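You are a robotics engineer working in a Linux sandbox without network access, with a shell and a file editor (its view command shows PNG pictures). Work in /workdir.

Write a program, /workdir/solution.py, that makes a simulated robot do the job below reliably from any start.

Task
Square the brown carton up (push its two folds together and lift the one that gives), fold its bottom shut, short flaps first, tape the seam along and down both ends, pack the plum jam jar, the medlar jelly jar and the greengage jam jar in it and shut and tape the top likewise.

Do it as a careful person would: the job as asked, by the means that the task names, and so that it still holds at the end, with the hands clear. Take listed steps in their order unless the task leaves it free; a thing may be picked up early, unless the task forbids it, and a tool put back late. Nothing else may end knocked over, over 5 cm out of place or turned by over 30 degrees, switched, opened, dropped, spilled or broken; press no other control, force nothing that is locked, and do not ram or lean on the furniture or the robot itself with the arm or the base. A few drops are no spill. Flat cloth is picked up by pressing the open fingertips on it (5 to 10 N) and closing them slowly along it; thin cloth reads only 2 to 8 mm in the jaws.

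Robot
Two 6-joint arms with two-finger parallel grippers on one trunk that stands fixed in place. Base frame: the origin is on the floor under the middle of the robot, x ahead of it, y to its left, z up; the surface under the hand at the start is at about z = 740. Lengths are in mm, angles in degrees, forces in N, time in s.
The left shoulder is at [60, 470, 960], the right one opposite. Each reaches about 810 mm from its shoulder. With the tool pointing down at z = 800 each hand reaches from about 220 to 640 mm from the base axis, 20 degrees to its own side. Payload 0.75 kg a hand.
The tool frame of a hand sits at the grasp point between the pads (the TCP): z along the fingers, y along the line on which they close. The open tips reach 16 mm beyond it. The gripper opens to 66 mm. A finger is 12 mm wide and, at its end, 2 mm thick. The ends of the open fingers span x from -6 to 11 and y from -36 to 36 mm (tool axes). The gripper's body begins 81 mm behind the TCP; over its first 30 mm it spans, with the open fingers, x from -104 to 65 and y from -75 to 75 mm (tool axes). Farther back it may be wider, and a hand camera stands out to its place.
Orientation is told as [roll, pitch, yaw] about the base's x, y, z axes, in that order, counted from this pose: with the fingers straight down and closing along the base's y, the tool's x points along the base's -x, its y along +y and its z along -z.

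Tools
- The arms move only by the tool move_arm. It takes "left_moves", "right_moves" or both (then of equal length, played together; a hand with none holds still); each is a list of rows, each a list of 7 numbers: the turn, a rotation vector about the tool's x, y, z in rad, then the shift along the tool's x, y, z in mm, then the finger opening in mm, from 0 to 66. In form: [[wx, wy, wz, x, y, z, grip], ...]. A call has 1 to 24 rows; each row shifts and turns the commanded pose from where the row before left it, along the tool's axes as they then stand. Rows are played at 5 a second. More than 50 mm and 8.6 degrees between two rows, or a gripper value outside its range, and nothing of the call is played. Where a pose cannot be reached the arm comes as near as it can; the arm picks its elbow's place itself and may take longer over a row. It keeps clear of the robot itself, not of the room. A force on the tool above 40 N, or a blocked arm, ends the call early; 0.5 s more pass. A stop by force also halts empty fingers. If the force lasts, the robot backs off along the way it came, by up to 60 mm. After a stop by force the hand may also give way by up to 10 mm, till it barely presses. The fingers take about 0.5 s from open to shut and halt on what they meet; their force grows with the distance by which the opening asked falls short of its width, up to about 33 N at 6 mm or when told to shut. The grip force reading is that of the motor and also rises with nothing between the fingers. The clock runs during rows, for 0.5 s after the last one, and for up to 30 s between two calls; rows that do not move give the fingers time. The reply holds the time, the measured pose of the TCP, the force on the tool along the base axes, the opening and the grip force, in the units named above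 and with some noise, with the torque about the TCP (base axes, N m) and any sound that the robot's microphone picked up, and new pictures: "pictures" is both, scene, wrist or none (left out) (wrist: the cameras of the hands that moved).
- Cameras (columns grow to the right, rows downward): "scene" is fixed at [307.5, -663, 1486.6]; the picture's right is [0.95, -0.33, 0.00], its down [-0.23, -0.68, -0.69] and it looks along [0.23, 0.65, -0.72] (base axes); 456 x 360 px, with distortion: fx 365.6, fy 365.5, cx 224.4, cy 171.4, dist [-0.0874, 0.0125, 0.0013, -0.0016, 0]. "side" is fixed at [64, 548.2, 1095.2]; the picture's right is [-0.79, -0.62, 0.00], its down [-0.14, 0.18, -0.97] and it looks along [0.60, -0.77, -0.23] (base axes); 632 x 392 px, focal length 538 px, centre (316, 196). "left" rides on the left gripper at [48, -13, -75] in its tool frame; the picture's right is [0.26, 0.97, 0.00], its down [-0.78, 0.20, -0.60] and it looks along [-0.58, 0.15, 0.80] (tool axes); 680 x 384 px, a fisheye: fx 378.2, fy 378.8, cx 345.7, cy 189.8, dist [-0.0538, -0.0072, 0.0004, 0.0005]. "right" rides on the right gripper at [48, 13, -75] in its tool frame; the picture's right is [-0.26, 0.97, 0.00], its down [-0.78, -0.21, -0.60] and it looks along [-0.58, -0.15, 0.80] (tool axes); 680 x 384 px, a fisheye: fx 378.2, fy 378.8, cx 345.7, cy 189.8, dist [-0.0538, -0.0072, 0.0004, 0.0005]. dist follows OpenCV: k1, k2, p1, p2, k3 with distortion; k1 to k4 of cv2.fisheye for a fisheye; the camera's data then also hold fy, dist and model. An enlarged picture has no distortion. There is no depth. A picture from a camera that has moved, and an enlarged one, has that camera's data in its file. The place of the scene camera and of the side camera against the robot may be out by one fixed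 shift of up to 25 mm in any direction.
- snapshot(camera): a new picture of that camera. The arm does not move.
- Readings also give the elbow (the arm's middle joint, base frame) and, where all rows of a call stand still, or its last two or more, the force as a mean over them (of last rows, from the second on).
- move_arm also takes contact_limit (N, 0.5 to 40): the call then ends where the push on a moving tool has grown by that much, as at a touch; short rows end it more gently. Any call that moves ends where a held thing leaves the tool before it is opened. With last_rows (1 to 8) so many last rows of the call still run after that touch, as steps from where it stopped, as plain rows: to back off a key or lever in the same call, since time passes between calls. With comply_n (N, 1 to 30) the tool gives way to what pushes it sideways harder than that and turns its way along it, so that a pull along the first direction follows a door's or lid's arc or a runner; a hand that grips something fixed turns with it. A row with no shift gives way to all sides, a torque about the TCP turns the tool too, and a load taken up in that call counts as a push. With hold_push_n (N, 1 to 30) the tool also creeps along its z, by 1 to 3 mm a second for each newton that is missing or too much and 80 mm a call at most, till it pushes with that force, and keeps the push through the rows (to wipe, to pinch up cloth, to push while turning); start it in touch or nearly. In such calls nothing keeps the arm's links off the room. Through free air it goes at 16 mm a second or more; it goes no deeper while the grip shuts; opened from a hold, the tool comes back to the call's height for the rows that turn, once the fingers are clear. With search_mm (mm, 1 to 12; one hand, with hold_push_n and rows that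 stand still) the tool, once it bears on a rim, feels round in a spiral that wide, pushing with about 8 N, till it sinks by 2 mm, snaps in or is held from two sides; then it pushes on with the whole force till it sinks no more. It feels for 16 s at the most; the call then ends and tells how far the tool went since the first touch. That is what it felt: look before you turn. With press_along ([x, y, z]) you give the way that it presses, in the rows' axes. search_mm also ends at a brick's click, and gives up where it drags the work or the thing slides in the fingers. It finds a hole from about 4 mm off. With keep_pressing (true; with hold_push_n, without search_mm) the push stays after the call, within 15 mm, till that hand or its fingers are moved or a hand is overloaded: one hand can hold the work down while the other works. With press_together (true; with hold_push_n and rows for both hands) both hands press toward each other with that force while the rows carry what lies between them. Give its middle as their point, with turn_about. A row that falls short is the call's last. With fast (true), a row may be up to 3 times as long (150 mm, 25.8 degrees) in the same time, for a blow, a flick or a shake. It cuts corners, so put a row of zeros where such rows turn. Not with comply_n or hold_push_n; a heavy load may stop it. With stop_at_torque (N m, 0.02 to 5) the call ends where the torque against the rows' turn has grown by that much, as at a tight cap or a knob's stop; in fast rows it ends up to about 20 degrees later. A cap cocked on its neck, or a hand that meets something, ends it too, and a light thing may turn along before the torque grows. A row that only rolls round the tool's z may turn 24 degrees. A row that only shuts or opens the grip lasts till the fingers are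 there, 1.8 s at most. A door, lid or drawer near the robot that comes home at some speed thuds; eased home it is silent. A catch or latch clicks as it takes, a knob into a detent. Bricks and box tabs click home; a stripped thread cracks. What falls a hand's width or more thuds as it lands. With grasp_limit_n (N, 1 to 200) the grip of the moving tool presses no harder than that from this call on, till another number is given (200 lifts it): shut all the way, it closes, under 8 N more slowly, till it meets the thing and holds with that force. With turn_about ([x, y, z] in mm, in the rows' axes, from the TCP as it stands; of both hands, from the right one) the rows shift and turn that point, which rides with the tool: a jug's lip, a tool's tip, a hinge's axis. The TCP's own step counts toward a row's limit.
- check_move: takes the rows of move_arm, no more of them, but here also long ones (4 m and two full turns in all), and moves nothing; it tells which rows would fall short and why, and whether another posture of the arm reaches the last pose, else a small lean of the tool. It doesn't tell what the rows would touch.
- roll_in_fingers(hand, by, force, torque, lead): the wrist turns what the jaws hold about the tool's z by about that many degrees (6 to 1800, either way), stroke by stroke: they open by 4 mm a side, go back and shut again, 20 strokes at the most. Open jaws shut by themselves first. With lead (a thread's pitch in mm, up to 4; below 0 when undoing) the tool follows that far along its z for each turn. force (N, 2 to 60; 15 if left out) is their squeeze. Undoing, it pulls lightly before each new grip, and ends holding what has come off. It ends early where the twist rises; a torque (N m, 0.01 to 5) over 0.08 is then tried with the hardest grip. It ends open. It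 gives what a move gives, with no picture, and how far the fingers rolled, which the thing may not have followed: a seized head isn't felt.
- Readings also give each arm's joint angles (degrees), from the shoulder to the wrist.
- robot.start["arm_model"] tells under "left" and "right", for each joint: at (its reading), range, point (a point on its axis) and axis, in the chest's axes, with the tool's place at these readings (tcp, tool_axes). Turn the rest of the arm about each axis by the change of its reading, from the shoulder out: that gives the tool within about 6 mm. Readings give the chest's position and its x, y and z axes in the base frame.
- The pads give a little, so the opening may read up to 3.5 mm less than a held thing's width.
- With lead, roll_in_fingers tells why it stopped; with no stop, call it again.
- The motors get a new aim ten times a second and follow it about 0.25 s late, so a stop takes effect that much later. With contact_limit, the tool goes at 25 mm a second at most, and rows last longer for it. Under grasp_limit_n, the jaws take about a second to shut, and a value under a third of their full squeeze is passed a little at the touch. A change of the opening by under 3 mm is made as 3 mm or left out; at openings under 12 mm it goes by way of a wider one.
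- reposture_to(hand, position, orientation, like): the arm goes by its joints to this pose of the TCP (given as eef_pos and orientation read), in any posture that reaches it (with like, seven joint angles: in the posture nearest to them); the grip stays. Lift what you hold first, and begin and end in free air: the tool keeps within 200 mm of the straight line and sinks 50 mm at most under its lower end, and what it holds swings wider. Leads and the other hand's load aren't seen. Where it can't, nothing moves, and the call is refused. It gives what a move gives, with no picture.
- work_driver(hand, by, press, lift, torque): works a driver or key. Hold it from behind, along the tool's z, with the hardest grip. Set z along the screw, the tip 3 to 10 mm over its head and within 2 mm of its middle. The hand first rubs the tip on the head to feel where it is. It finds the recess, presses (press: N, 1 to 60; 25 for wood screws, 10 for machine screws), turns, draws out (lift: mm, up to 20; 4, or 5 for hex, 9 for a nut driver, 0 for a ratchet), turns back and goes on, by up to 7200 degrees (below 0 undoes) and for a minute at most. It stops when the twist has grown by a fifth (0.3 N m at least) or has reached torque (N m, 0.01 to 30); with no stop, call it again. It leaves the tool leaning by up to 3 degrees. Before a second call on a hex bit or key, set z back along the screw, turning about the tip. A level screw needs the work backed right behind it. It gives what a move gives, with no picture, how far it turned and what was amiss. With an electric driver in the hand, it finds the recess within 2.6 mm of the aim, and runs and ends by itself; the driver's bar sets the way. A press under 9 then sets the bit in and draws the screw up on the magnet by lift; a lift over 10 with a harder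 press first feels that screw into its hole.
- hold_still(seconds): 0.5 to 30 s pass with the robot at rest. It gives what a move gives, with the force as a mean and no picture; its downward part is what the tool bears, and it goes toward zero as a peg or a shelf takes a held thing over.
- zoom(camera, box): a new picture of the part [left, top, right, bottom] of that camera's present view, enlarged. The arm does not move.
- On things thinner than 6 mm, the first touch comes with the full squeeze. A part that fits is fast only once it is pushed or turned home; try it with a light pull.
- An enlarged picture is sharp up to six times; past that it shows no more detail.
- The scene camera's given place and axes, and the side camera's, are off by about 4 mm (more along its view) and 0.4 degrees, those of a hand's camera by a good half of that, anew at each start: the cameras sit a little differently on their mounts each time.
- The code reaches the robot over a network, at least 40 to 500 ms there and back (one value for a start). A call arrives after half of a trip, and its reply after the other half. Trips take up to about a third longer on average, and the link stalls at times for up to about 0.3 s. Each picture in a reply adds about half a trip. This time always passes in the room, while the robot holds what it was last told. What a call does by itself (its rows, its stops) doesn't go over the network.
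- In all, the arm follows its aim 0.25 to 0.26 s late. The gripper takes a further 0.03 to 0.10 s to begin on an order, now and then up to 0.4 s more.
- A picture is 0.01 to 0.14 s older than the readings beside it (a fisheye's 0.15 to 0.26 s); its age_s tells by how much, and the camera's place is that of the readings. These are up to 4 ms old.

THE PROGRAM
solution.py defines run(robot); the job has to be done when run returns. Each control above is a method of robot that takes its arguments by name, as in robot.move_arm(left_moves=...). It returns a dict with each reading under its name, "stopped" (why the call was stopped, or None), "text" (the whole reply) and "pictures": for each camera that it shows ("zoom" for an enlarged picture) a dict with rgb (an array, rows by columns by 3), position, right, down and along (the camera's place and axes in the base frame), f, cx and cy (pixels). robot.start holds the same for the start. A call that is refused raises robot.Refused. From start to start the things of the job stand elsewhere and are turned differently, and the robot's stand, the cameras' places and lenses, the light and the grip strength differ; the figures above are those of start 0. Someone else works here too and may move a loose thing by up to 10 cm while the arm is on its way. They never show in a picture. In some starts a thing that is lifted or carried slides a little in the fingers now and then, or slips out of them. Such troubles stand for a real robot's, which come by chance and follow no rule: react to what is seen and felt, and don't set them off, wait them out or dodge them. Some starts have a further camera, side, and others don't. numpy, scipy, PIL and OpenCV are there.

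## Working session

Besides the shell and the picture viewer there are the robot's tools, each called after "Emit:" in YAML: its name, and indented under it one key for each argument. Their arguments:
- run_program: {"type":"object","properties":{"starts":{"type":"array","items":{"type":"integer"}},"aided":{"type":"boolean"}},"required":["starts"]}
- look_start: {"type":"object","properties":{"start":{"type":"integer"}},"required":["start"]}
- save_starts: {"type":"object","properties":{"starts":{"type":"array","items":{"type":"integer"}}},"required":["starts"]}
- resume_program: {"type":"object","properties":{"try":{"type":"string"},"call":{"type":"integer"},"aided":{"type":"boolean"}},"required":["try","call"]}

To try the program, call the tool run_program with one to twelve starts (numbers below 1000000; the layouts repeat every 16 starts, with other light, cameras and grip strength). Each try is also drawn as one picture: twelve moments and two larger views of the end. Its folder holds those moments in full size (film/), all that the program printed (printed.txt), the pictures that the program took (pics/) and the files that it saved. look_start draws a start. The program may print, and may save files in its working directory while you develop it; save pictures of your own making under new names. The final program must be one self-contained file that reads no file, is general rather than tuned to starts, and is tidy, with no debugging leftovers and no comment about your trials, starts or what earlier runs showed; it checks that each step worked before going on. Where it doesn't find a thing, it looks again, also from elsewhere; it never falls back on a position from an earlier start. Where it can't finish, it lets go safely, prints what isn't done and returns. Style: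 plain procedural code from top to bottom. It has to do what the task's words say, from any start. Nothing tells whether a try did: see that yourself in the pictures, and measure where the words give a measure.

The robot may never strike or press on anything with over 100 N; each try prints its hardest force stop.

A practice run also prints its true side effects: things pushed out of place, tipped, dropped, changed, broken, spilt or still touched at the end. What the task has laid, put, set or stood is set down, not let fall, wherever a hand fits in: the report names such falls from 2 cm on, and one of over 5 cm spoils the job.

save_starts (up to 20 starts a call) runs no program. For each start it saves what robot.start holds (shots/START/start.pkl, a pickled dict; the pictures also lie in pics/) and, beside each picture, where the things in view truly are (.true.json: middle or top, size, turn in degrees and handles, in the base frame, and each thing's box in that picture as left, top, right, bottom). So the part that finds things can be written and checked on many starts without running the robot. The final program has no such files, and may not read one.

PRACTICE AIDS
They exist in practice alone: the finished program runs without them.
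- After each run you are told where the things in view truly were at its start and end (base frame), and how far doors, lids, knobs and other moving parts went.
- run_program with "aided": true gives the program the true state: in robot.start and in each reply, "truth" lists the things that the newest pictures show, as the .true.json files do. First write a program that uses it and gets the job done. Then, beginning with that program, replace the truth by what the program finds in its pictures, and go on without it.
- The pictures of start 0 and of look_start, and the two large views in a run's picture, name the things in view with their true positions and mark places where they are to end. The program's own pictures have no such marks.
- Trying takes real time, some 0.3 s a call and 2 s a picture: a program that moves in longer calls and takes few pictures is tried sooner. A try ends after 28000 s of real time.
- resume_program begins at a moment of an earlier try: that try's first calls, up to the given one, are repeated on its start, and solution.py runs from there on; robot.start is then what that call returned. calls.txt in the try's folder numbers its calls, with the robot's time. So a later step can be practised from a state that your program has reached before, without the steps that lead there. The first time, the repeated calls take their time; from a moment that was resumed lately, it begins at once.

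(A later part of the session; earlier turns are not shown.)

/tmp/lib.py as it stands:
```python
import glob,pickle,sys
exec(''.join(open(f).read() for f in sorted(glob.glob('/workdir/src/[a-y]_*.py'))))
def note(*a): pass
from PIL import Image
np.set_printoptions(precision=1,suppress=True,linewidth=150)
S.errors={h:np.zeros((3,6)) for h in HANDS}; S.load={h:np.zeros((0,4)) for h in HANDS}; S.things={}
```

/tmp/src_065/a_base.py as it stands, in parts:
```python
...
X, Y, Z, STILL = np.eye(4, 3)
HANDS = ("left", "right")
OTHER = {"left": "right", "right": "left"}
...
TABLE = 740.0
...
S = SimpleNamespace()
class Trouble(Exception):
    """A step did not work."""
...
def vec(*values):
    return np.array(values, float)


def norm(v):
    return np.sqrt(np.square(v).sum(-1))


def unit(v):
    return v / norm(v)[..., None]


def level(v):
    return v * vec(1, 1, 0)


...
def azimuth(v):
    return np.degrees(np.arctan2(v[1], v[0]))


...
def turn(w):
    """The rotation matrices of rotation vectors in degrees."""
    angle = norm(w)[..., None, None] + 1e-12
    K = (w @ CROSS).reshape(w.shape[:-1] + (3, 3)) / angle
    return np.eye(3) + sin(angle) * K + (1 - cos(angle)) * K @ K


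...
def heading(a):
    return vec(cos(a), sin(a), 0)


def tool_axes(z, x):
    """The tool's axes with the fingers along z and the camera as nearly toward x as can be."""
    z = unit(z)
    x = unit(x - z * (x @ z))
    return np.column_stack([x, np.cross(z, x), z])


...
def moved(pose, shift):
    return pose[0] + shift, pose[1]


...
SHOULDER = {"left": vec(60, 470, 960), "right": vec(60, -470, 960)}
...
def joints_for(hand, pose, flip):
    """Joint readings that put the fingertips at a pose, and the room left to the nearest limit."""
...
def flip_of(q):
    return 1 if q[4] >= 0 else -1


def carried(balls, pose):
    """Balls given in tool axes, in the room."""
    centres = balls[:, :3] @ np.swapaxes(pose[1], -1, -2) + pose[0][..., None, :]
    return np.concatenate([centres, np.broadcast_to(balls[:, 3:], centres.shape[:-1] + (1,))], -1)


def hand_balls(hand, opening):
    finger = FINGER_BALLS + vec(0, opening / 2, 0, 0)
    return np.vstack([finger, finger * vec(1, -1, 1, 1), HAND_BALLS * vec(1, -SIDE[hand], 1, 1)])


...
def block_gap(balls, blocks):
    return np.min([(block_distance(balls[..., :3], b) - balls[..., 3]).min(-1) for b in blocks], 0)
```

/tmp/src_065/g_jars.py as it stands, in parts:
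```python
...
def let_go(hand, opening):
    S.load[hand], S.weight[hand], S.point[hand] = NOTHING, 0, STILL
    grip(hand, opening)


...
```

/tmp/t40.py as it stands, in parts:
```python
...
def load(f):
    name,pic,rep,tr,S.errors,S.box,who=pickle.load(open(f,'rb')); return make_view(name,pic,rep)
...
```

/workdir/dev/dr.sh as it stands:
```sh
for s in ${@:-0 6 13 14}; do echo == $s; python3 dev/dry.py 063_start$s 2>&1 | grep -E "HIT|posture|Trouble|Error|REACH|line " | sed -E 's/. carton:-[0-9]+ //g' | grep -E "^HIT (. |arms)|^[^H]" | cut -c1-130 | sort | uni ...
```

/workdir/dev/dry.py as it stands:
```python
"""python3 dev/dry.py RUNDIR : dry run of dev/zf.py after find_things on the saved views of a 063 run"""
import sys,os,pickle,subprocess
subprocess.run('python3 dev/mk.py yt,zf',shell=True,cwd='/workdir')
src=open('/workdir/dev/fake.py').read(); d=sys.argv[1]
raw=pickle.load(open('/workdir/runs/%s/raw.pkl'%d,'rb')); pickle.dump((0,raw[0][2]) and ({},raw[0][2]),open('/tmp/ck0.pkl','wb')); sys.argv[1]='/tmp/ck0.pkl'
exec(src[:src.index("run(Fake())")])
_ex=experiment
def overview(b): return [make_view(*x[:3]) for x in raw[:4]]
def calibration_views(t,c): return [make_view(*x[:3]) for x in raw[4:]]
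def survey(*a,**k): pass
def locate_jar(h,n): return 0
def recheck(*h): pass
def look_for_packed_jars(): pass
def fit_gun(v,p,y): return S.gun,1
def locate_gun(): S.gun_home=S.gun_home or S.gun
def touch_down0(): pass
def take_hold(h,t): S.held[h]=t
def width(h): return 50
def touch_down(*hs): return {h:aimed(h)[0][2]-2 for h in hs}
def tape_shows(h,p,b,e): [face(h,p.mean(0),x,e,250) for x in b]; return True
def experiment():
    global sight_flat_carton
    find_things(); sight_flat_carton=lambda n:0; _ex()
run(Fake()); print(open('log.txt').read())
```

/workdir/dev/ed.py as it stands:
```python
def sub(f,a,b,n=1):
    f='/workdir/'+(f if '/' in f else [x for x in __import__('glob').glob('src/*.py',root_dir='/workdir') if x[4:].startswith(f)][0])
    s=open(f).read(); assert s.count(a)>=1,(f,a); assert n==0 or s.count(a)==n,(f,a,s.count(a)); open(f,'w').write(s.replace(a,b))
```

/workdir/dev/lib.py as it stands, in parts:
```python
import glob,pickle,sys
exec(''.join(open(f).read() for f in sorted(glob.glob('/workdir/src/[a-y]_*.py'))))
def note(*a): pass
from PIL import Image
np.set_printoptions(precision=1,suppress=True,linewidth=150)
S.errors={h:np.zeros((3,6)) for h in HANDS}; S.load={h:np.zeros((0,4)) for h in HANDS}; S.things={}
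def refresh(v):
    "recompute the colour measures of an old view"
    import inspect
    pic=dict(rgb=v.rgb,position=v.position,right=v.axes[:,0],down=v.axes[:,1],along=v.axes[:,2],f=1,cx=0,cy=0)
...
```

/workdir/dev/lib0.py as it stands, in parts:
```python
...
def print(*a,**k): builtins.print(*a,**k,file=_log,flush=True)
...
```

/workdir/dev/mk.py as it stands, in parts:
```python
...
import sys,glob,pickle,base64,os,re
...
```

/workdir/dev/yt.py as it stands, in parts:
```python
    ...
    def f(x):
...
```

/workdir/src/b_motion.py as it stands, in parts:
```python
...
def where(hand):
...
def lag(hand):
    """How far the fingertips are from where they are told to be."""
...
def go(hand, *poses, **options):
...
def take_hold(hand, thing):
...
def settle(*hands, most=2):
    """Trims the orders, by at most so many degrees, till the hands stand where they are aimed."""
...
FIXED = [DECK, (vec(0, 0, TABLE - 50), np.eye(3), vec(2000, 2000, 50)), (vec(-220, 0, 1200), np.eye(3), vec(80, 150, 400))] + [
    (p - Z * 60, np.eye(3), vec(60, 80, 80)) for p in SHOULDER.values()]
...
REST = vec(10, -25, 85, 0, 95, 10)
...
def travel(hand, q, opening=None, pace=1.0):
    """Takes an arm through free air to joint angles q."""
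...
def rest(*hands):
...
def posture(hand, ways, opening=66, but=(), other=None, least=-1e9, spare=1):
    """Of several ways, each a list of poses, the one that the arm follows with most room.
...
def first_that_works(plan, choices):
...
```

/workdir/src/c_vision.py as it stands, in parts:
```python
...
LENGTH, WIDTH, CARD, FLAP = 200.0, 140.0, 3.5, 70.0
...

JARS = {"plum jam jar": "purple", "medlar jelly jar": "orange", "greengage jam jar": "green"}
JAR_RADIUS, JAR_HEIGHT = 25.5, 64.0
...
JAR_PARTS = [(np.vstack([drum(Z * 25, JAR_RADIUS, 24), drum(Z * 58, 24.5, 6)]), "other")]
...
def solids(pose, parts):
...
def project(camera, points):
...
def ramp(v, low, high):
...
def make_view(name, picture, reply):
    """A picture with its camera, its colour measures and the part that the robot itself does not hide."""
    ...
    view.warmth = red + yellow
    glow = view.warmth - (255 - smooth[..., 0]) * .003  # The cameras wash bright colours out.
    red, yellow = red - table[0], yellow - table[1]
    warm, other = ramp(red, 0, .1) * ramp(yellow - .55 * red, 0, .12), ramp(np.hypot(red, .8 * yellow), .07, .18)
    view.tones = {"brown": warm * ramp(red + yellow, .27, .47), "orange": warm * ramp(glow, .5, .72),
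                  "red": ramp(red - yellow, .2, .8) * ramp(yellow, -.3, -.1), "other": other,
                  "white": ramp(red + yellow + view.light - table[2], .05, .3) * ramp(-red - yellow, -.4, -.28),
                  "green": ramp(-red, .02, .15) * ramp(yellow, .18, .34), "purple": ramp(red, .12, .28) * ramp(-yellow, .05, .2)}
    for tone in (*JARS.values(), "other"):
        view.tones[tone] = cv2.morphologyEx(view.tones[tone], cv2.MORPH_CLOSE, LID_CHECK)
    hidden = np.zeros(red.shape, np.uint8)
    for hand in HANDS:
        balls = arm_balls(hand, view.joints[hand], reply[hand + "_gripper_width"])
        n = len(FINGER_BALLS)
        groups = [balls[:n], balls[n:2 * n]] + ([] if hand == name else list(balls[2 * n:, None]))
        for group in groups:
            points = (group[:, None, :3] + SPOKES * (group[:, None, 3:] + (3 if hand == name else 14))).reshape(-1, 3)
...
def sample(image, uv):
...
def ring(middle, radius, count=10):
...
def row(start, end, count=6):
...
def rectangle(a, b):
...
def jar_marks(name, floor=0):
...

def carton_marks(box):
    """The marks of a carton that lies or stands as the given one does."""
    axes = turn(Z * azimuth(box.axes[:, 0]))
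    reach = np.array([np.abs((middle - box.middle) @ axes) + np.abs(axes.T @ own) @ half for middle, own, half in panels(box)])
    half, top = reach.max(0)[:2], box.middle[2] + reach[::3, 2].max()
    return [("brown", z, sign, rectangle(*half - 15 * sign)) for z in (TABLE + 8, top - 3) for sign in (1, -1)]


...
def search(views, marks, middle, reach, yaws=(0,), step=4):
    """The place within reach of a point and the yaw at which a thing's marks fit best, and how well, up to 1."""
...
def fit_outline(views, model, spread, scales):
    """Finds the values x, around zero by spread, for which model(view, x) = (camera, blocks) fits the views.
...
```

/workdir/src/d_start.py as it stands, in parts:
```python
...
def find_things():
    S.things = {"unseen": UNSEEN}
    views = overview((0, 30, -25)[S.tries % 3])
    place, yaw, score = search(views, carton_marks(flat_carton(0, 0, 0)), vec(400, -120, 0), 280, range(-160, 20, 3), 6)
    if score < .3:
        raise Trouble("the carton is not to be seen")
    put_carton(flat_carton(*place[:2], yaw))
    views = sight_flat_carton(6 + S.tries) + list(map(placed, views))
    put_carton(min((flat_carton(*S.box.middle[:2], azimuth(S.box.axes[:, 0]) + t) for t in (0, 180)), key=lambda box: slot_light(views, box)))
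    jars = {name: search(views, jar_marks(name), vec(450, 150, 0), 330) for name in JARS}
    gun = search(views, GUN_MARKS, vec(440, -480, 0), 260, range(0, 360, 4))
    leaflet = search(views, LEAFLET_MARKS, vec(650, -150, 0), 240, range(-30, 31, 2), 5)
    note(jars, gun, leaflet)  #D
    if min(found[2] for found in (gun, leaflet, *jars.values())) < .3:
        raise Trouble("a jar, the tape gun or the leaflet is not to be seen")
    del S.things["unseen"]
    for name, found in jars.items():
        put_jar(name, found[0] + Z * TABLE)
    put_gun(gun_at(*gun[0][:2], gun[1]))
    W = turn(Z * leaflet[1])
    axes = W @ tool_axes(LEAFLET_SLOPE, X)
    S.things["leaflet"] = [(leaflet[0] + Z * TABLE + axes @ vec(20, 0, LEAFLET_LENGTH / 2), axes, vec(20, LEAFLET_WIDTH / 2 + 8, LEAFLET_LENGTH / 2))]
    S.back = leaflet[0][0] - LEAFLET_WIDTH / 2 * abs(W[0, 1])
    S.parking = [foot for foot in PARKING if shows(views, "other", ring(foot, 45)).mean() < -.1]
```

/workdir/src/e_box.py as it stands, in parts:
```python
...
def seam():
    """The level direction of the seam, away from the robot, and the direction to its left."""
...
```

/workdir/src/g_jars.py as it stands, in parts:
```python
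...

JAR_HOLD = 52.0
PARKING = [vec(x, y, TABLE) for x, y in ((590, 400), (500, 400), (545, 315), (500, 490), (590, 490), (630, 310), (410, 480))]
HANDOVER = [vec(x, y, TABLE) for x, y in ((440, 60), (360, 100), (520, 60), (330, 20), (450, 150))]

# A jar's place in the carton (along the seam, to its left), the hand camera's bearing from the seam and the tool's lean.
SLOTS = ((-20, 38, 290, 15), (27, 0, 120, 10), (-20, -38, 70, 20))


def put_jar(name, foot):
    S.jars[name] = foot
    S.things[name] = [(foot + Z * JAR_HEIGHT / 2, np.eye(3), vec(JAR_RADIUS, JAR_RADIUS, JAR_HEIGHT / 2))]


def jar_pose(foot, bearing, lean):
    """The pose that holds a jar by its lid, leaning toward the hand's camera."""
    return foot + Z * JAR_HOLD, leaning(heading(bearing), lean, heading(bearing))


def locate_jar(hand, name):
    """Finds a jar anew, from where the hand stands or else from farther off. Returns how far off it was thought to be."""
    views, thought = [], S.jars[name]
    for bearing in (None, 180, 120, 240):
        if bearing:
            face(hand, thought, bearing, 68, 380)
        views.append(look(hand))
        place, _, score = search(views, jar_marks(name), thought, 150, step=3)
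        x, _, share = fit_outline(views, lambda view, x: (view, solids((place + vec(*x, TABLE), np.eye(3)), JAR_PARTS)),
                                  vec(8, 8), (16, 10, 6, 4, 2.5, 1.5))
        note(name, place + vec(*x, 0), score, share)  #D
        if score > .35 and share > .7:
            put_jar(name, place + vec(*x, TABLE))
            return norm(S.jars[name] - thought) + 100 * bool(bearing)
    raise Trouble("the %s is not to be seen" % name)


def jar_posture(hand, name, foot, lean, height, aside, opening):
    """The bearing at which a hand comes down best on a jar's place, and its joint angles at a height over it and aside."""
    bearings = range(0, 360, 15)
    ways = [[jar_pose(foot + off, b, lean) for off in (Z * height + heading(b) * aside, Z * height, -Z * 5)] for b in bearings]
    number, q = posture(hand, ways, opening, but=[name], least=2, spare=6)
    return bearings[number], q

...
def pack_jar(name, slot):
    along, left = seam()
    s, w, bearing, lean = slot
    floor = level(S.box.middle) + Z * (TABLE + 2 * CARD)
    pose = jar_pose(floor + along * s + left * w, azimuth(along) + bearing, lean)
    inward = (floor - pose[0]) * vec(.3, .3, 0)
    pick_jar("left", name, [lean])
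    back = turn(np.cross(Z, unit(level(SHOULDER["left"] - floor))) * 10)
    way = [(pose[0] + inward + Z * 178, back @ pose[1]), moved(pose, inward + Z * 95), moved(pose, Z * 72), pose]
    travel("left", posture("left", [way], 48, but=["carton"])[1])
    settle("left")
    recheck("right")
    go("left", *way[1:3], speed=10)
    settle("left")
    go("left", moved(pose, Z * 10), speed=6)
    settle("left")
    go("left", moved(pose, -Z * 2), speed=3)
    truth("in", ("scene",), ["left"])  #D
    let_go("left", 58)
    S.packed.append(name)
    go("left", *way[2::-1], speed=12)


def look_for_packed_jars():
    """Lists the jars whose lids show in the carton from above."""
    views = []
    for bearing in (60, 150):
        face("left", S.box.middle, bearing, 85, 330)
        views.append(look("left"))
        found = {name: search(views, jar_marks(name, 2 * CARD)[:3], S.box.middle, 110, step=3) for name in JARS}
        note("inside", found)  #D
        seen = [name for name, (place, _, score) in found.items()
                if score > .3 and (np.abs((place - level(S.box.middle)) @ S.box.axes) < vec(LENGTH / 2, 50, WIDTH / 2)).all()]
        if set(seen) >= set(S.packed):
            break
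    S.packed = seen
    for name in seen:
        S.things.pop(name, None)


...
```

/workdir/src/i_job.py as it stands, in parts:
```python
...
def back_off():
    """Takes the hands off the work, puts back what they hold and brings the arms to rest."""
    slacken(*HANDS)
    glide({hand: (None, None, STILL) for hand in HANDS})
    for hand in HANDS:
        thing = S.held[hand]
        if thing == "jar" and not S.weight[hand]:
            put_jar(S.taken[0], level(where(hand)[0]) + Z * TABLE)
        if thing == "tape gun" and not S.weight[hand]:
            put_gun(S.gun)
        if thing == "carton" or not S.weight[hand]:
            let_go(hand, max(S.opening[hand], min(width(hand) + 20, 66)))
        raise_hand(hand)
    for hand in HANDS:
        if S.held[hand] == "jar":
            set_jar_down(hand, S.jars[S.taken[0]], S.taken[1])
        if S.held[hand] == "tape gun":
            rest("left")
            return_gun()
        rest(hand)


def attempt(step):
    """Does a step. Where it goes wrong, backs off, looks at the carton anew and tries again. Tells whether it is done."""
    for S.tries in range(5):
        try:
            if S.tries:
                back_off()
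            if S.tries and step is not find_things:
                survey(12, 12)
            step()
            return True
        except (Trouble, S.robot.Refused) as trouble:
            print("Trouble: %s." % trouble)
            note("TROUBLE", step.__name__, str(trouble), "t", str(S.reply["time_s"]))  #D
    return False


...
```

View /workdir/v/a.png

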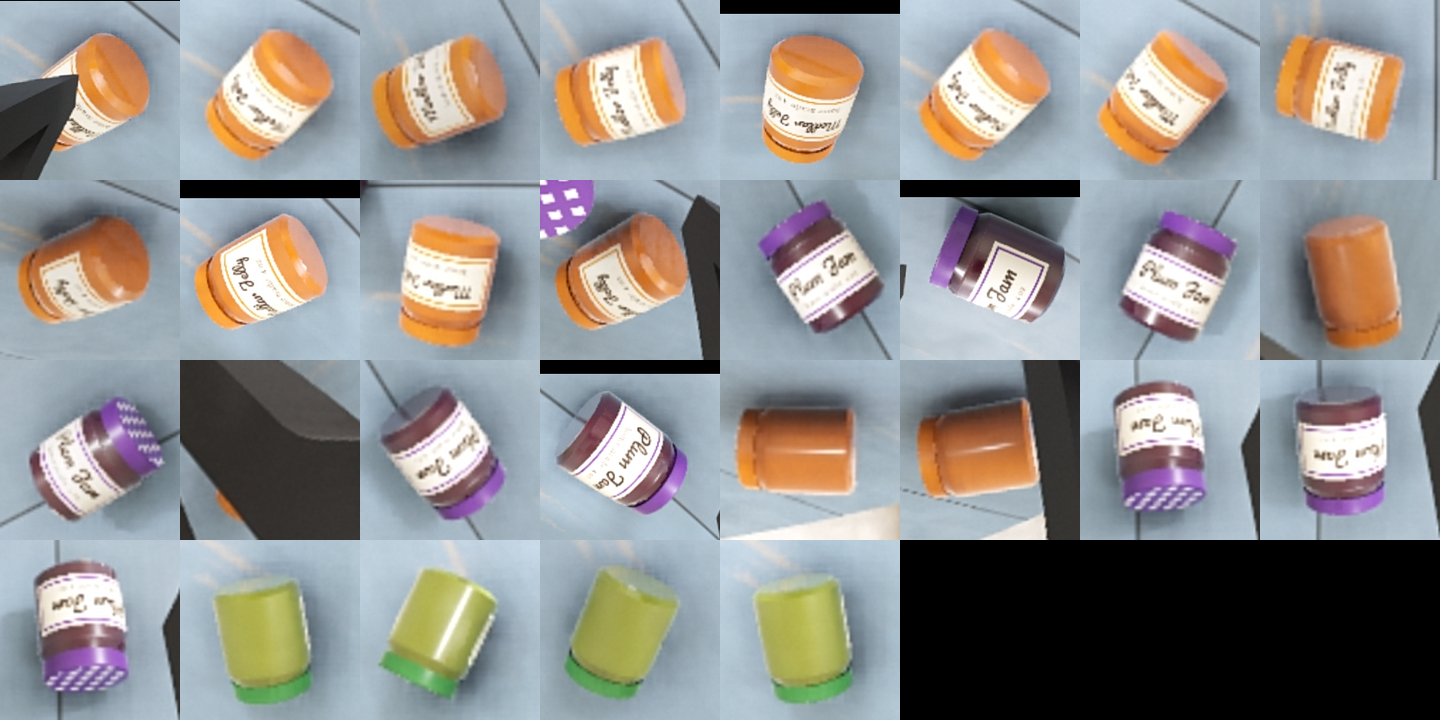

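```bash
cd /workdir; cat > /tmp/e.py <<'E'
exec(open('/workdir/dev/ed.py').read())
s=open('/workdir/src/g_jars.py').read()
s=s[:s.index('JAR_HOLD')]+'''PARKING = [vec(x, y, TABLE) for x, y in ((590, 400), (500, 400), (545, 315), (500, 490), (590, 490), (630, 310), (410, 480))]
HANDOVER = [vec(x, y, TABLE) for x, y in ((440, 60), (360, 100), (520, 60), (330, 20), (450, 150), (520, 170))]

# A jar's place in the carton (along the seam, to its left), the hand camera's bearing from the seam and the tool's lean.
SLOTS = ((-20, 38, 290, 15), (27, 0, 120, 10), (-20, -38, 70, 20))

# How the tool may lean from the axis of a jar that stands, and of one that has tipped over.
LEANS = {True: (15, 25, 35, 45, 55), False: (55, 45, 65, 80, 95, 110, 125, 135)}


def jar_at(place, yaw=None):
    """The pose of the foot of a jar that stands at a place, or lies there with its lid toward yaw."""
    if yaw is None:
        return level(place) + Z * TABLE, np.eye(3)
    return level(place) + Z * (TABLE + JAR_RADIUS) - heading(yaw) * JAR_HEIGHT / 2, tool_axes(heading(yaw), Z)


def jar_middle(jar):
    return jar[0] + jar[1] @ Z * JAR_HEIGHT / 2


def upright(jar):
    return bool(jar[1][2, 2] > .5)


def put_jar(name, jar):
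    S.jars[name], S.things[name] = jar, [(jar_middle(jar), jar[1], vec(JAR_RADIUS, JAR_RADIUS, JAR_HEIGHT / 2))]


def fit_jar(views, place, yaw):
    def jar(x):
        return jar_at(place + vec(*x[:2], 0), None if yaw is None else yaw + x[2])

    x, _, share = fit_outline(views, lambda view, x: (view, solids(jar(x), JAR_PARTS)), vec(8, 8, 12), (16, 10, 6, 4, 2.5, 1.5))
    return jar(x), share


def lid_first(views, name, jar):
    """A lying jar the right way round: the end that is purer in colour is its lid."""
    middle, (up, across, axis) = jar_middle(jar), jar[1].T
    purity = 0
    for view in views:
        toward = unit(np.cross(axis, np.cross(view.position - middle, axis)))
        ridge = middle + np.array([turn(axis * a) @ toward * 24 for a in range(-40, 41, 10)])
        uv = project(view, ridge + vec(27, -27)[:, None, None] * axis)
        hue = sample(view.hues[JARS[name]], uv)
        purity += (sample(view.clear, uv).min(0) * (hue[0] - hue[1])).mean()
    note("   lid", purity / len(views))  #D
    return jar if purity > 0 else jar_at(middle, azimuth(-axis))


def locate_jar(hand, name, bearings=(None, 180, 120, 240)):
    """Finds a jar anew, from where the hand stands or else from farther off. Tells whether it is about where it was."""
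    views, thought = [], jar_middle(S.jars[name])
    for bearing in bearings:
        if bearing:
            face(hand, thought, bearing, 68, 380)
        views.append(look(hand))
        found = []
        for marks, yaws in ((jar_marks(name), None), (lying_jar_marks(name), range(0, 180, 15))):
            place, yaw, score = search(views, marks, thought, 130 + 40 * len(views), yaws or [0], 3)
            jar, share = fit_jar(views, place, yaws and yaw)
            found.append((share * (score > .45), jar))
            note(name, jar_middle(jar), yaws and azimuth(jar[1][:, 2]), score, share)  #D
        share, jar = max(found, key=lambda f: f[0])
        if share > .7 and (upright(jar) or len(views) > 1 or not upright(S.jars[name])):
            jar, before = jar if upright(jar) else lid_first(views, name, jar), S.jars[name]
            put_jar(name, jar)
            return not bearing and norm(jar[0] - before[0]) < 25 and jar[1][:, 2] @ before[1][:, 2] > .9
    raise Trouble("the %s is not to be seen" % name)


def jar_pose(jar, spin, lean):
    """The pose that holds a jar by its lid, or by its body where the tool leans far from its axis toward the camera."""
    axes = jar[1] @ turn(Z * spin)
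    return jar[0] + axes @ (Z * 52 - vec(7, 0, 17) * ramp(lean, 20, 45)), axes @ turn(Y * lean) @ tool_axes(-Z, X)


def over(pose, height, aside=0):
    """A pose raised without moving the fingers sideways, and drawn aside so that the camera sees the place."""
    x, y, z = pose[1].T
    return moved(pose, unit(Z - y * y[2]) * height + (unit(level(x)) - 2 * level(z)) * aside)


def jar_posture(hand, name, jar, lean, height, aside, opening):
    """The spin about a jar's axis at which a hand comes down best on it, and its joint angles at a height over it."""
    poses = {spin: jar_pose(jar, spin, lean) for spin in range(0, 360, 15)}
    spins = [spin for spin, pose in poses.items() if block_gap(carried(hand_balls(hand, 66), pose), FIXED) > 4]
    ways = [[over(poses[spin], *step) for step in ((height, aside), (height,), (-3,))] for spin in spins]
    number, q = posture(hand, ways, opening, but=[name], least=2, spare=6)
    return spins[number], q


def plan_pick(hand, name, leans):
    jar = S.jars[name]
    return first_that_works(lambda lean: jar_posture(hand, name, jar, lean, 70, 30, 66), leans or LEANS[upright(jar)])


def pick_jar(hand, name, leans=None):
    """Takes a jar and lifts it off the table, at the first of the leans that the arm can. Returns that."""
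    for _ in range(3):
        lean, (spin, q) = plan_pick(hand, name, leans)
        travel(hand, q, 66)
        settle(hand)
        stayed = locate_jar(hand, name)
        pose = jar_pose(S.jars[name], spin, lean)
        if stayed and min(joints_for(hand, over(pose, z), flip_of(q))[1] for z in (0, 45)) > 3:
            break
    else:
        raise Trouble("the %s does not stay in reach" % name)
    go(hand, over(pose, 45), over(pose, 22))
    settle(hand)
    go(hand, pose, speed=8)
    settle(hand)
    if norm(lag(hand)) > 7:
        raise Trouble("the fingers do not go down round the %s" % name)
    take_hold(hand, "jar")
    del S.things[name]
    foot, axes = S.jars[name]
    S.taken, S.weight[hand] = (name, spin, lean), 1.5
    S.load[hand] = np.array([[*(foot + axes @ Z * z - pose[0]) @ pose[1], 28] for z in (24, 40)])
    go(hand, moved(pose, Z * 25), speed=8)
    return lean


def set_jar_down(hand, jar, spin):
    name, _, lean = S.taken
    pose = jar_pose(jar, spin, lean)
    travel(hand, posture(hand, [[moved(pose, Z * 25), pose]], 48)[1], pace=.6)
    settle(hand)
    go(hand, moved(pose, -Z * 3), speed=4)
    let_go(hand, 66)
    put_jar(name, jar)
    go(hand, over(pose, 50))


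def move_jar(hand, name, spots):
    """Takes a jar to a free spot. One that cannot be stood up from its hold is laid there with its lid toward the left arm."""
    rest(OTHER[hand])
    lean = pick_jar(hand, name)
    others = [block for blocks in S.things.values() for block in blocks]
    spots = [foot for foot in spots if block_gap(np.r_[foot + Z * 30, JAR_RADIUS][None], others) > 28]
    places = [jar_at(foot, None if lean < 70 else azimuth(SHOULDER["left"] - foot) + swing) for swing in (0, 60, -60) for foot in spots]
    jar, (spin, _) = first_that_works(lambda jar: jar_posture(hand, name, jar, lean, 25, 0, 48), places)
    set_jar_down(hand, jar, spin)


def park_jars():
    """Stands the jars that are not yet packed aside, where the left hand reaches them."""
    def distance(name):
        return norm(level(S.jars[name][0] - SHOULDER["left"]))

    def parked(name):
        x, y, _ = S.jars[name][0]
        return upright(S.jars[name]) and y > 295 and x + y > 780 and distance(name) < 610

    loose = [name for name in JARS if name not in S.packed]
    for name in loose * bool(S.tries):
        locate_jar("left", name, (180, 120, 240))
    for _ in range(12):
        astray = sorted((name for name in loose if not parked(name)), key=distance)
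        if not astray:
            return rest(*HANDS)
        choices = [(hand, name) for hand in HANDS for name in astray if hand == "right" or distance(name) < 720]
        hand, name = first_that_works(lambda choice: plan_pick(*choice, None), choices)[0]
        move_jar(hand, name, S.parking if hand == "left" else HANDOVER)
    raise Trouble("the jars do not stay aside")


def pack_jar(name, slot):
    along, left = seam()
    s, w, bearing, lean = slot
    floor = level(S.box.middle) + Z * (TABLE + 2 * CARD)
    pose = jar_pose((floor + along * s + left * w, np.eye(3)), azimuth(along) + bearing, lean)
'''+s[s.index('    inward = (floor'):]
open('/workdir/src/g_jars.py','w').write(s)
sub('g_','48, but=["carton"])[1])\n    settle("left")\n    recheck','48, but=["carton"])[1], pace=.6)\n    settle("left")\n    recheck')
sub('g_','''        look_for_packed_jars()
    face("right", S.box.middle, -100, 45, 470)
    for name, slot in zip(JARS, SLOTS):
        if name not in S.packed:
            pack_jar(name, slot)
''','''        look_for_packed_jars()
    park_jars()
    face("right", S.box.middle, -100, 45, 470)
    for name, slot in zip(JARS, SLOTS):
        if name not in S.packed:
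            pack_jar(name, slot)
''')
sub('c_','''def carton_marks(box):''','''def lying_jar_marks(name):
    ends = [(JARS[name], TABLE + 47, 1, row(vec(u, -12, 0), vec(u, 12, 0))) for u in (27, -27)]
    return ends + [("other", TABLE + JAR_RADIUS, sign, rectangle(33 - 10 * sign, 26 - 9 * sign)) for sign in (1, -1)]


def carton_marks(box):''')
sub('c_','''    for tone in (*JARS.values(), "other"):''','''    view.hues = {"purple": -yellow, "orange": yellow, "green": -red}
    for tone in (*JARS.values(), "other"):''')
sub('d_start','put_jar(name, found[0] + Z * TABLE)','put_jar(name, jar_at(found[0]))')
sub('i_','put_jar(S.taken[0], level(where(hand)[0]) + Z * TABLE)','put_jar(S.taken[0], jar_at(where(hand)[0]))')
sub('i_','for S.tries in range(5):','for S.tries in range(8):')
E
python3 /tmp/e.py; cat > /tmp/t.py <<'E'
exec(open('/workdir/dev/lib.py').read())
import time
def note(*a): LOG.append(a)
def face(*a): pass
def look(h):
    if not Q: raise Trouble('out')
    return Q.pop(0)
for run in sys.argv[1:]:
    xs=[pickle.load(open(f,'rb')) for f in sorted(glob.glob('runs/%s/v*.pkl'%run))]; i=0; n=0
    while i<len(xs) and n<9:
        x=xs[i]
        if x[-1]!='locate_jar': i+=1; continue
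        j=i
        while j<len(xs) and xs[j][-1]=='locate_jar' and xs[j][2]['time_s']-xs[max(j-1,i)][2]['time_s']<6: j+=1
        S.errors=x[4]; vs=[make_view(*y[:3]) for y in xs[i:j]]; T={t['name']:t for y in xs[i:j] for t in y[3] if 'jar' in t['name']}; i=j
        v=vs[-1]; name=max(T,key=lambda k: unit(np.array(T[k]['centre'])-v.position)@v.axes[:,2]); t=T[name]
        if run=='069_start9' and hash(str(x[2]['time_s']))%3: continue
        n+=1; S.jars={name:jar_at(np.array(t['centre'])+vec(10,-10,0))}; Q=list(vs); LOG=[]; t0=time.time()
        try: locate_jar('left',name); J=S.jars[name]; res='%s err %s lid %.0f'%('UP' if upright(J) else 'LY',np.round(jar_middle(J)-t['centre']),azimuth(J[1][:,2]))
        except Trouble as e: res='FAIL'
        print(run[-2:],name[:4],'tilt',t.get('tilt'),t['yaw'],res,'|',' '.join('%.2f/%.2f'%l[-2:] if len(l)>2 else 'P%.2f'%l[1] for l in LOG),'%.1fs'%(time.time()-t0))
E
python3 /tmp/t.py 069_start9 066_start9 066_start3 066_start0 066_start6 065_start2
```

```text
t9 medl tilt 90 -103.0 LY err [ 6. -2.  0.] lid -13 | 0.26/0.46 0.49/1.00 0.43/0.71 0.84/1.00 P-0.05 0.2s
t9 medl tilt 90 -103.0 LY err [ 6. -2.  0.] lid -14 | 0.18/0.46 0.69/0.96 0.35/0.49 0.82/0.95 P-0.10 0.2s
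t9 medl tilt 90 -103.0 LY err [ 6. -2.  0.] lid -14 | 0.23/0.39 0.67/0.97 0.35/0.55 0.79/0.97 P-0.32 0.2s
t9 plum tilt 90 5.0 FAIL | 0.17/0.00 0.35/0.91 0.1s
t9 plum tilt 90 5.0 FAIL | 0.16/0.00 0.37/1.00 0.27/0.64 0.41/1.00 0.41/0.82 0.41/1.00 0.41/0.82 0.43/0.98 1.1s
t9 plum tilt 90 5.0 FAIL | 0.16/0.07 0.32/1.00 0.28/0.65 0.42/1.00 0.41/0.82 0.41/1.00 0.41/0.80 0.43/0.99 1.1s
t9 medl tilt 0 -104.0 UP err [ 5. -0.  0.] lid 0 | 0.68/1.00 0.80/0.75 0.1s
t9 medl tilt 0 -99.0 UP err [ 7. -2.  0.] lid 0 | 0.15/0.00 0.14/0.00 0.84/1.00 0.44/0.54 0.2s
t9 gree tilt 0 80.0 UP err [ 1. -1.  0.] lid 0 | 0.46/0.80 0.35/0.96 0.1s
t9 gree tilt 0 80.0 FAIL | 0.67/0.87 0.67/0.88 0.1s
t9 gree tilt 0 95.0 UP err [ 4. -1.  0.] lid 0 | 0.83/0.98 0.61/0.80 0.1s
t9 gree tilt 90 125.0 LY err [ 7. -2.  0.] lid 36 | 0.34/0.23 0.39/1.00 0.35/0.53 0.43/0.76 0.24/0.48 0.45/0.93 P0.36 0.5s
t9 gree tilt 90 125.0 LY err [ 6. -2.  0.] lid 35 | 0.35/0.50 0.28/0.74 0.31/0.50 0.44/0.96 0.24/0.41 0.46/0.98 P0.35 0.5s
t9 gree tilt 90 125.0 LY err [ 6. -2.  0.] lid 36 | 0.34/0.24 0.38/0.34 0.32/0.52 0.43/0.76 0.24/0.41 0.45/0.96 P0.35 0.5s
t3 medl tilt 0 -171.0 UP err [-2.  5.  0.] lid 0 | 0.66/1.00 0.80/0.73 0.1s
t3 gree tilt 0 177.0 UP err [-4.  7.  0.] lid 0 | 0.79/0.82 0.40/0.76 0.1s
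t3 gree tilt 0 -176.0 UP err [-0.  4.  0.] lid 0 | 0.30/0.98 0.22/0.82 0.82/0.99 0.52/0.83 0.2s
t3 plum tilt 0 173.0 UP err [-3.  6.  0.] lid 0 | 0.75/0.95 0.74/0.74 0.1s
t0 medl tilt 0 121.0 UP err [-8.  3.  0.] lid 0 | 0.69/0.92 0.73/0.84 0.1s
t0 gree tilt 0 161.0 UP err [-6.  3.  0.] lid 0 | 0.63/1.00 0.59/0.98 0.1s
t0 gree tilt 0 161.0 UP err [-7.  3.  0.] lid 0 | 0.82/0.75 0.57/0.80 0.87/0.86 0.65/0.78 0.3s
t6 plum tilt 0 -120.0 UP err [-3. -6.  0.] lid 0 | 0.78/0.99 0.72/0.88 0.1s
t6 gree tilt 0 110.0 UP err [-4. -5.  0.] lid 0 | 0.70/1.00 0.68/0.93 0.1s
t6 gree tilt 0 110.0 UP err [-5. -5.  0.] lid 0 | 0.82/0.98 0.60/0.77 0.1s
t2 medl tilt 0 125.0 UP err [-2.  1.  0.] lid 0 | 0.70/1.00 0.80/0.71 0.1s
t2 plum tilt 0 -147.0 UP err [1. 2. 0.] lid 0 | 0.81/1.00 0.74/0.66 0.1s
t2 gree tilt 0 -63.0 UP err [-1.  1.  0.] lid 0 | 0.80/0.90 0.39/0.76 0.1s
t2 medl tilt 0 139.0 UP err [-3.  2.  0.] lid 0 | 0.65/0.99 0.64/0.88 0.1s
t2 medl tilt 0 139.0 UP err [ 3. -2.  0.] lid 0 | 0.74/1.00 0.59/0.48 0.1s
t2 gree tilt 0 -49.0 UP err [4. 0. 0.] lid 0 | 0.79/0.64 0.38/0.59 0.90/0.80 0.41/0.53 0.3s
```

```bash
cd /workdir; cat > /tmp/e.py <<'E'
exec(open('/workdir/dev/ed.py').read())
s=open('/workdir/src/g_jars.py').read()
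a=s.index('def fit_jar'); b=s.index('def jar_pose')
s=s[:a]+'''def find_jar(views, name, lying):
    """The jar's pose, if the views show it standing or lying as asked near where it was."""
    marks, yaws = (lying_jar_marks(name), range(0, 360, 15)) if lying else (jar_marks(name), [0])
    place, yaw, score = search(views, marks, jar_middle(S.jars[name]), 130 + 40 * len(views), yaws, 3)

    def jar(x):
        return jar_at(place + vec(*x[:2], 0), yaw + x[2] if lying else None)

    x, _, share = fit_outline(views, lambda view, x: (view, solids(jar(x), JAR_PARTS)), vec(8, 8, 12), (16, 10, 6, 4, 2.5, 1.5))
    note(name, jar_middle(jar(x)), lying and yaw + x[2], score, share)  #D
    return jar(x) if score > .5 and share > (.85 if lying else .7) else None


def lid_way(hand, jar):
    """The direction of a lying jar's lid. Of its two ends, only that is chequered."""
    middle, (up, across, axis) = jar_middle(jar), jar[1].T
    near = axis * np.sign(axis @ (SHOULDER[hand] - middle))
    face(hand, middle, azimuth(near), 48, 270)
    view = look(hand)
    disc = np.vstack([ring(STILL, radius, 2 * radius) for radius in (5, 10, 15)]) @ np.array([up, across, axis])
    light = sample(view.light, project(view, middle + near * JAR_HEIGHT / 2 + disc))
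    note("   checks", np.abs(np.diff(light)).mean())  #D
    return near if np.abs(np.diff(light)).mean() > .05 else -near


def locate_jar(hand, name, bearings=(None, 180, 120, 240)):
    """Finds a jar anew, from where the hand stands or else from farther off. Tells whether it is about where it was."""
    views, before = [], S.jars[name]
    for bearing in bearings:
        if bearing:
            face(hand, jar_middle(before), bearing, 68, 380)
        views.append(look(hand))
        jar = find_jar(views, name, False) or (len(views) > upright(before) and find_jar(views, name, True))
        if jar:
            same = norm(jar_middle(jar) - jar_middle(before)) < 25 and abs(jar[1][:, 2] @ before[1][:, 2]) > .9
            put_jar(name, jar)
            if not upright(jar):
                lid = before[1][:, 2] if same else lid_way(hand, jar)
                put_jar(name, jar_at(jar_middle(jar), azimuth(jar[1][:, 2] * (jar[1][:, 2] @ lid))))
            return same and not bearing
    raise Trouble("the %s is not to be seen" % name)


'''+s[b:]
open('/workdir/src/g_jars.py','w').write(s)
sub('c_','''    view.hues = {"purple": -yellow, "orange": yellow, "green": -red}
''','')
sub('c_','''    ends = [(JARS[name], TABLE + 47, 1, row(vec(u, -12, 0), vec(u, 12, 0))) for u in (27, -27)]
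    return ends +''','''    lid = [(JARS[name], TABLE + 46, 1, row(vec(u, -12, 0), vec(u, 12, 0))) for u in (24, 27)]
    return lid +''')
E
python3 /tmp/e.py; python3 - <<'E'
s=open('/tmp/t.py').read()
s=s.replace("for run in sys.argv[1:]:","def lid_way(h,j): return j[1][:,2]\nfor run in sys.argv[1:]:").replace("'P%.2f'%l[1]","''")
open('/tmp/t.py','w').write(s)
E
python3 /tmp/t.py 069_start9 066_start9 066_start3 066_start0 | cut -c1-130; cat > /tmp/t2.py <<'E'
exec(open('/workdir/dev/lib.py').read())
def note(*a): pass
out={}
for run in ('069_start9','066_start9','066_start3','066_start0','066_start6','066_start13'):
  for f in sorted(glob.glob('runs/%s/v*.pkl'%run)):
    x=pickle.load(open(f,'rb'))
    if x[-1]!='locate_jar' and x[-1]!='survey': continue
    S.errors=x[4]; v=make_view(*x[:3])
    for t in x[3]:
        if 'jar' not in t['name']: continue
        c=np.array(t['centre']); d=norm(v.position-c); uv=project(v,c)
        if d>420 or not(50<uv[0]<630 and 45<uv[1]<340) or sample(v.clear,project(v,ring(c,35))).min()<1: continue
        ly=t.get('tilt',0)>60; S.jars={t['name']:jar_at(c)}; j=find_jar([v],t['name'],ly)
        if not j: continue
        m,(up,ac,ax)=jar_middle(j),j[1].T; near=ax*np.sign(ax@(v.position-m)); co=near@unit(v.position-m-near*32)
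        if co<.3: continue
        disc = np.vstack([ring(STILL, r, 2*r) for r in (5, 10, 15)]) @ np.array([up, ac, ax])
        l=sample(v.light,project(v,m+near*32+disc)); out.setdefault((t['name'][:4],ly),[]).append('%.3f(%.1f,%d)'%(np.abs(np.diff(l)).mean(),co,d))
for k,v in out.items(): print(k,*sorted(set(v))[:7],'...',max(v))
E
python3 /tmp/t2.py
```

```text
t9 medl tilt 90 -103.0 FAIL | 0.29/0.46 0.0s
t9 medl tilt 90 -103.0 LY err [ 6. -2.  0.] lid 166 | 0.18/0.46 0.35/0.49 0.82/0.95 0.2s
t9 medl tilt 90 -103.0 LY err [ 5. -2.  0.] lid -14 | 0.23/0.39 0.35/0.55 0.82/0.97 0.2s
t9 medl tilt 90 -103.0 LY err [ 5. -2.  0.] lid -14 | 0.23/0.38 0.34/0.56 0.81/0.97 0.2s
t9 medl tilt 90 -103.0 FAIL | 0.33/0.55 0.0s
t9 plum tilt 90 5.0 LY err [ 6. -1.  0.] lid 95 | 0.18/0.51 0.24/0.52 0.88/0.88 0.2s
t9 medl tilt 0 -104.0 UP err [ 5. -0.  0.] lid 0 | 0.68/1.00 0.0s
t9 medl tilt 0 -99.0 UP err [ 7. -2.  0.] lid 0 | 0.15/0.00 0.84/1.00 0.1s
t9 gree tilt 0 80.0 FAIL | 0.46/0.80 0.0s
t9 gree tilt 0 80.0 UP err [-4. -4.  0.] lid 0 | 0.67/0.87 0.0s
t9 gree tilt 0 95.0 UP err [ 4. -1.  0.] lid 0 | 0.83/0.98 0.0s
t9 gree tilt 90 125.0 LY err [ 7. -2.  0.] lid 36 | 0.34/0.23 0.35/0.53 0.90/0.76 0.24/0.48 0.92/0.93 0.5s
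t9 gree tilt 90 125.0 LY err [ 5. -2.  0.] lid 35 | 0.35/0.50 0.31/0.50 0.89/0.97 0.2s
t9 gree tilt 90 125.0 LY err [ 6. -2.  0.] lid 36 | 0.34/0.24 0.32/0.52 0.90/0.75 0.24/0.41 0.92/0.97 0.6s
t3 medl tilt 0 -171.0 UP err [-2.  5.  0.] lid 0 | 0.66/1.00 0.0s
t3 gree tilt 0 177.0 UP err [-4.  7.  0.] lid 0 | 0.79/0.82 0.0s
t3 gree tilt 0 -176.0 UP err [-0.  4.  0.] lid 0 | 0.30/0.98 0.82/0.99 0.1s
t3 plum tilt 0 173.0 UP err [-3.  6.  0.] lid 0 | 0.75/0.95 0.0s
t0 medl tilt 0 121.0 UP err [-8.  3.  0.] lid 0 | 0.69/0.92 0.0s
t0 gree tilt 0 161.0 UP err [-6.  3.  0.] lid 0 | 0.63/1.00 0.0s
t0 gree tilt 0 161.0 UP err [-4.  2.  0.] lid 0 | 0.82/0.75 0.0s
('medl', False) 0.063(0.4,334) 0.118(0.5,270) 0.131(0.9,331) 0.153(0.8,192) 0.155(0.8,199) 0.163(0.8,204) 0.173(0.8,194) ... 0.187(0.8,201)
('medl', True) 0.008(0.3,350) 0.008(0.3,352) 0.008(0.3,374) 0.009(0.3,350) 0.010(0.3,350) 0.010(0.3,351) 0.011(0.3,352) ... 0.027(0.6,348)
('plum', False) 0.123(0.8,389) 0.158(1.0,328) 0.164(0.5,256) 0.165(0.9,335) 0.167(0.9,335) 0.181(0.8,380) 0.186(0.8,383) ... 0.254(0.7,185)
('gree', False) 0.139(0.5,311) 0.140(0.5,287) 0.165(0.9,347) 0.169(0.7,204) 0.206(0.8,201) 0.216(0.6,213) 0.243(0.7,203) ... 0.256(0.8,202)
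```

```bash
cd /workdir; cat > /tmp/t3.py <<'E'
exec(open('/workdir/dev/lib.py').read())
def note(*a): pass
vars(S).update(pickle.load(open('runs/066_start9/ck_2.pkl','rb'))[0])
for n in JARS: S.things.pop(n,None)
S.aim={h:REST for h in HANDS}
n='plum jam jar'
for y in (520,400,280,160,40,-80):
    line=''
    for x in (300,400,500,580,660):
        for yaw in range(0,360,45):
            put_jar(n,jar_at(vec(x,y,0),yaw)); c='.'
            for h in HANDS:
                try:
                    lean,_=plan_pick(h,n,None); c='L' if h=='left' else 'R'; c=c if lean<70 else c.lower(); break
                except Trouble: pass
            line+=c
        line+=' '
    print('%4d'%y,line)
S.things.pop(n)
for h,sp in (('left',PARKING),('right',HANDOVER)):
  for lean in LEANS[False]:
    o=''
    for swing in (0,60,-60):
      for foot in sp:
        try: jar_posture(h,n,jar_at(foot, None if lean < 70 else azimuth(SHOULDER["left"] - foot) + swing),lean,25,0,48); o+='+'
        except Trouble: o+='.'
      o+=' '
    print(h,lean,o)
E
python3 /tmp/t3.py
```

```text
Traceback (most recent call last):
  File "/tmp/t3.py", line 3, in <module>
    vars(S).update(pickle.load(open('runs/066_start9/ck_2.pkl','rb'))[0])
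                               ~~~~^^^^^^^^^^^^^^^^^^^^^^^^^^^^^^^^^
FileNotFoundError: [Errno 2] No such file or directory: 'runs/066_start9/ck_2.pkl'
```

```bash
cd /workdir; sed -i 's/ck_2.pkl/ck_1.pkl/' /tmp/t3.py; python3 /tmp/t3.py
```

```text
 520 LLLlllLL LLLLLLLL LLLLLLLL lLLLLLLL llLLLLLl 
 400 LLLlllLL LLLLLLLL LLLLLLLL lLLLLLLL llLLLLLl 
 280 LLLlllLL LLLLLLLL LLLLLLLL lLLLLLLl llLLLLll 
 160 LLLlllLL LLLLLLLL lLLLLLLl llLLLLll l..LL..l 
  40 LLLlllLL LLLLLLll lLLLLLll l.LLL.ll ........ 
 -80 lLLlllll llLLLlll rrLLRRRl rrr.RRR. .....R.. 
left 55 +++++++ +++++++ +++++++ 
left 45 +++++++ +++++++ +++++++ 
left 65 +++++++ +++++++ +++++++ 
left 80 +++++++ +++++++ +++++++ 
left 95 +++++.+ +++++++ +++++++ 
left 110 .+++..+ +++++.+ +++++.+ 
left 125 .+.+..+ +++++.+ +++++.+ 
left 135 ......+ .+.+..+ .+.+..+ 
right 55 ++++.. ++++.. ++++.. 
right 45 ++++.. ++++.. ++++.. 
right 65 ++++.. ++++.. ++++.. 
right 80 ...+.. ++.+.. ...... 
right 95 ...+.. ...+.. ...+.. 
right 110 .+.+.. ...+.. ++.+.. 
right 125 .+.+.. ...... ++.+.. 
right 135 .+.+.. ...... ++++.. 
```

```bash
cd /workdir; sed -i 's/^def locate_jar(h,n): return 0/def locate_jar(h,n,*a): return True/' dev/dry.py; bash dev/dr.sh 6 13; python3 dev/mk.py yt; cp -r src /tmp/src_070
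```

```text
== 6
      1 posture right 10.1 0 (25 13.9 88 40 45 -60)
      1 posture right 1.4 0 (-6.8 17 89 2.4 72 168)
      1 posture right 1.3 0 (-6.8 17 89 2.4 72 168)
      1 posture left 20 0 (50 37 72 35 44 122)
      1 posture left 18.7 0 (50 34 65 -150 -53 -50)
      1 HIT r fixed:-2 glide(both((end, *last)), both((end + Z * 5, *last), 30), sp
== 13
      1 posture right 25 0 (-8.6 2.2 110 2.9 66 -170)
      1 posture right 24 0 (28 49 23 32 114 156)
      1 posture left 24 2 (21 44 118 -66 -73 -3.8)
      1 posture left 20 0 (47 41 64 37 49 118)
      1 posture left 18.5 0 (46 39 56 -147 -57 -55)
```

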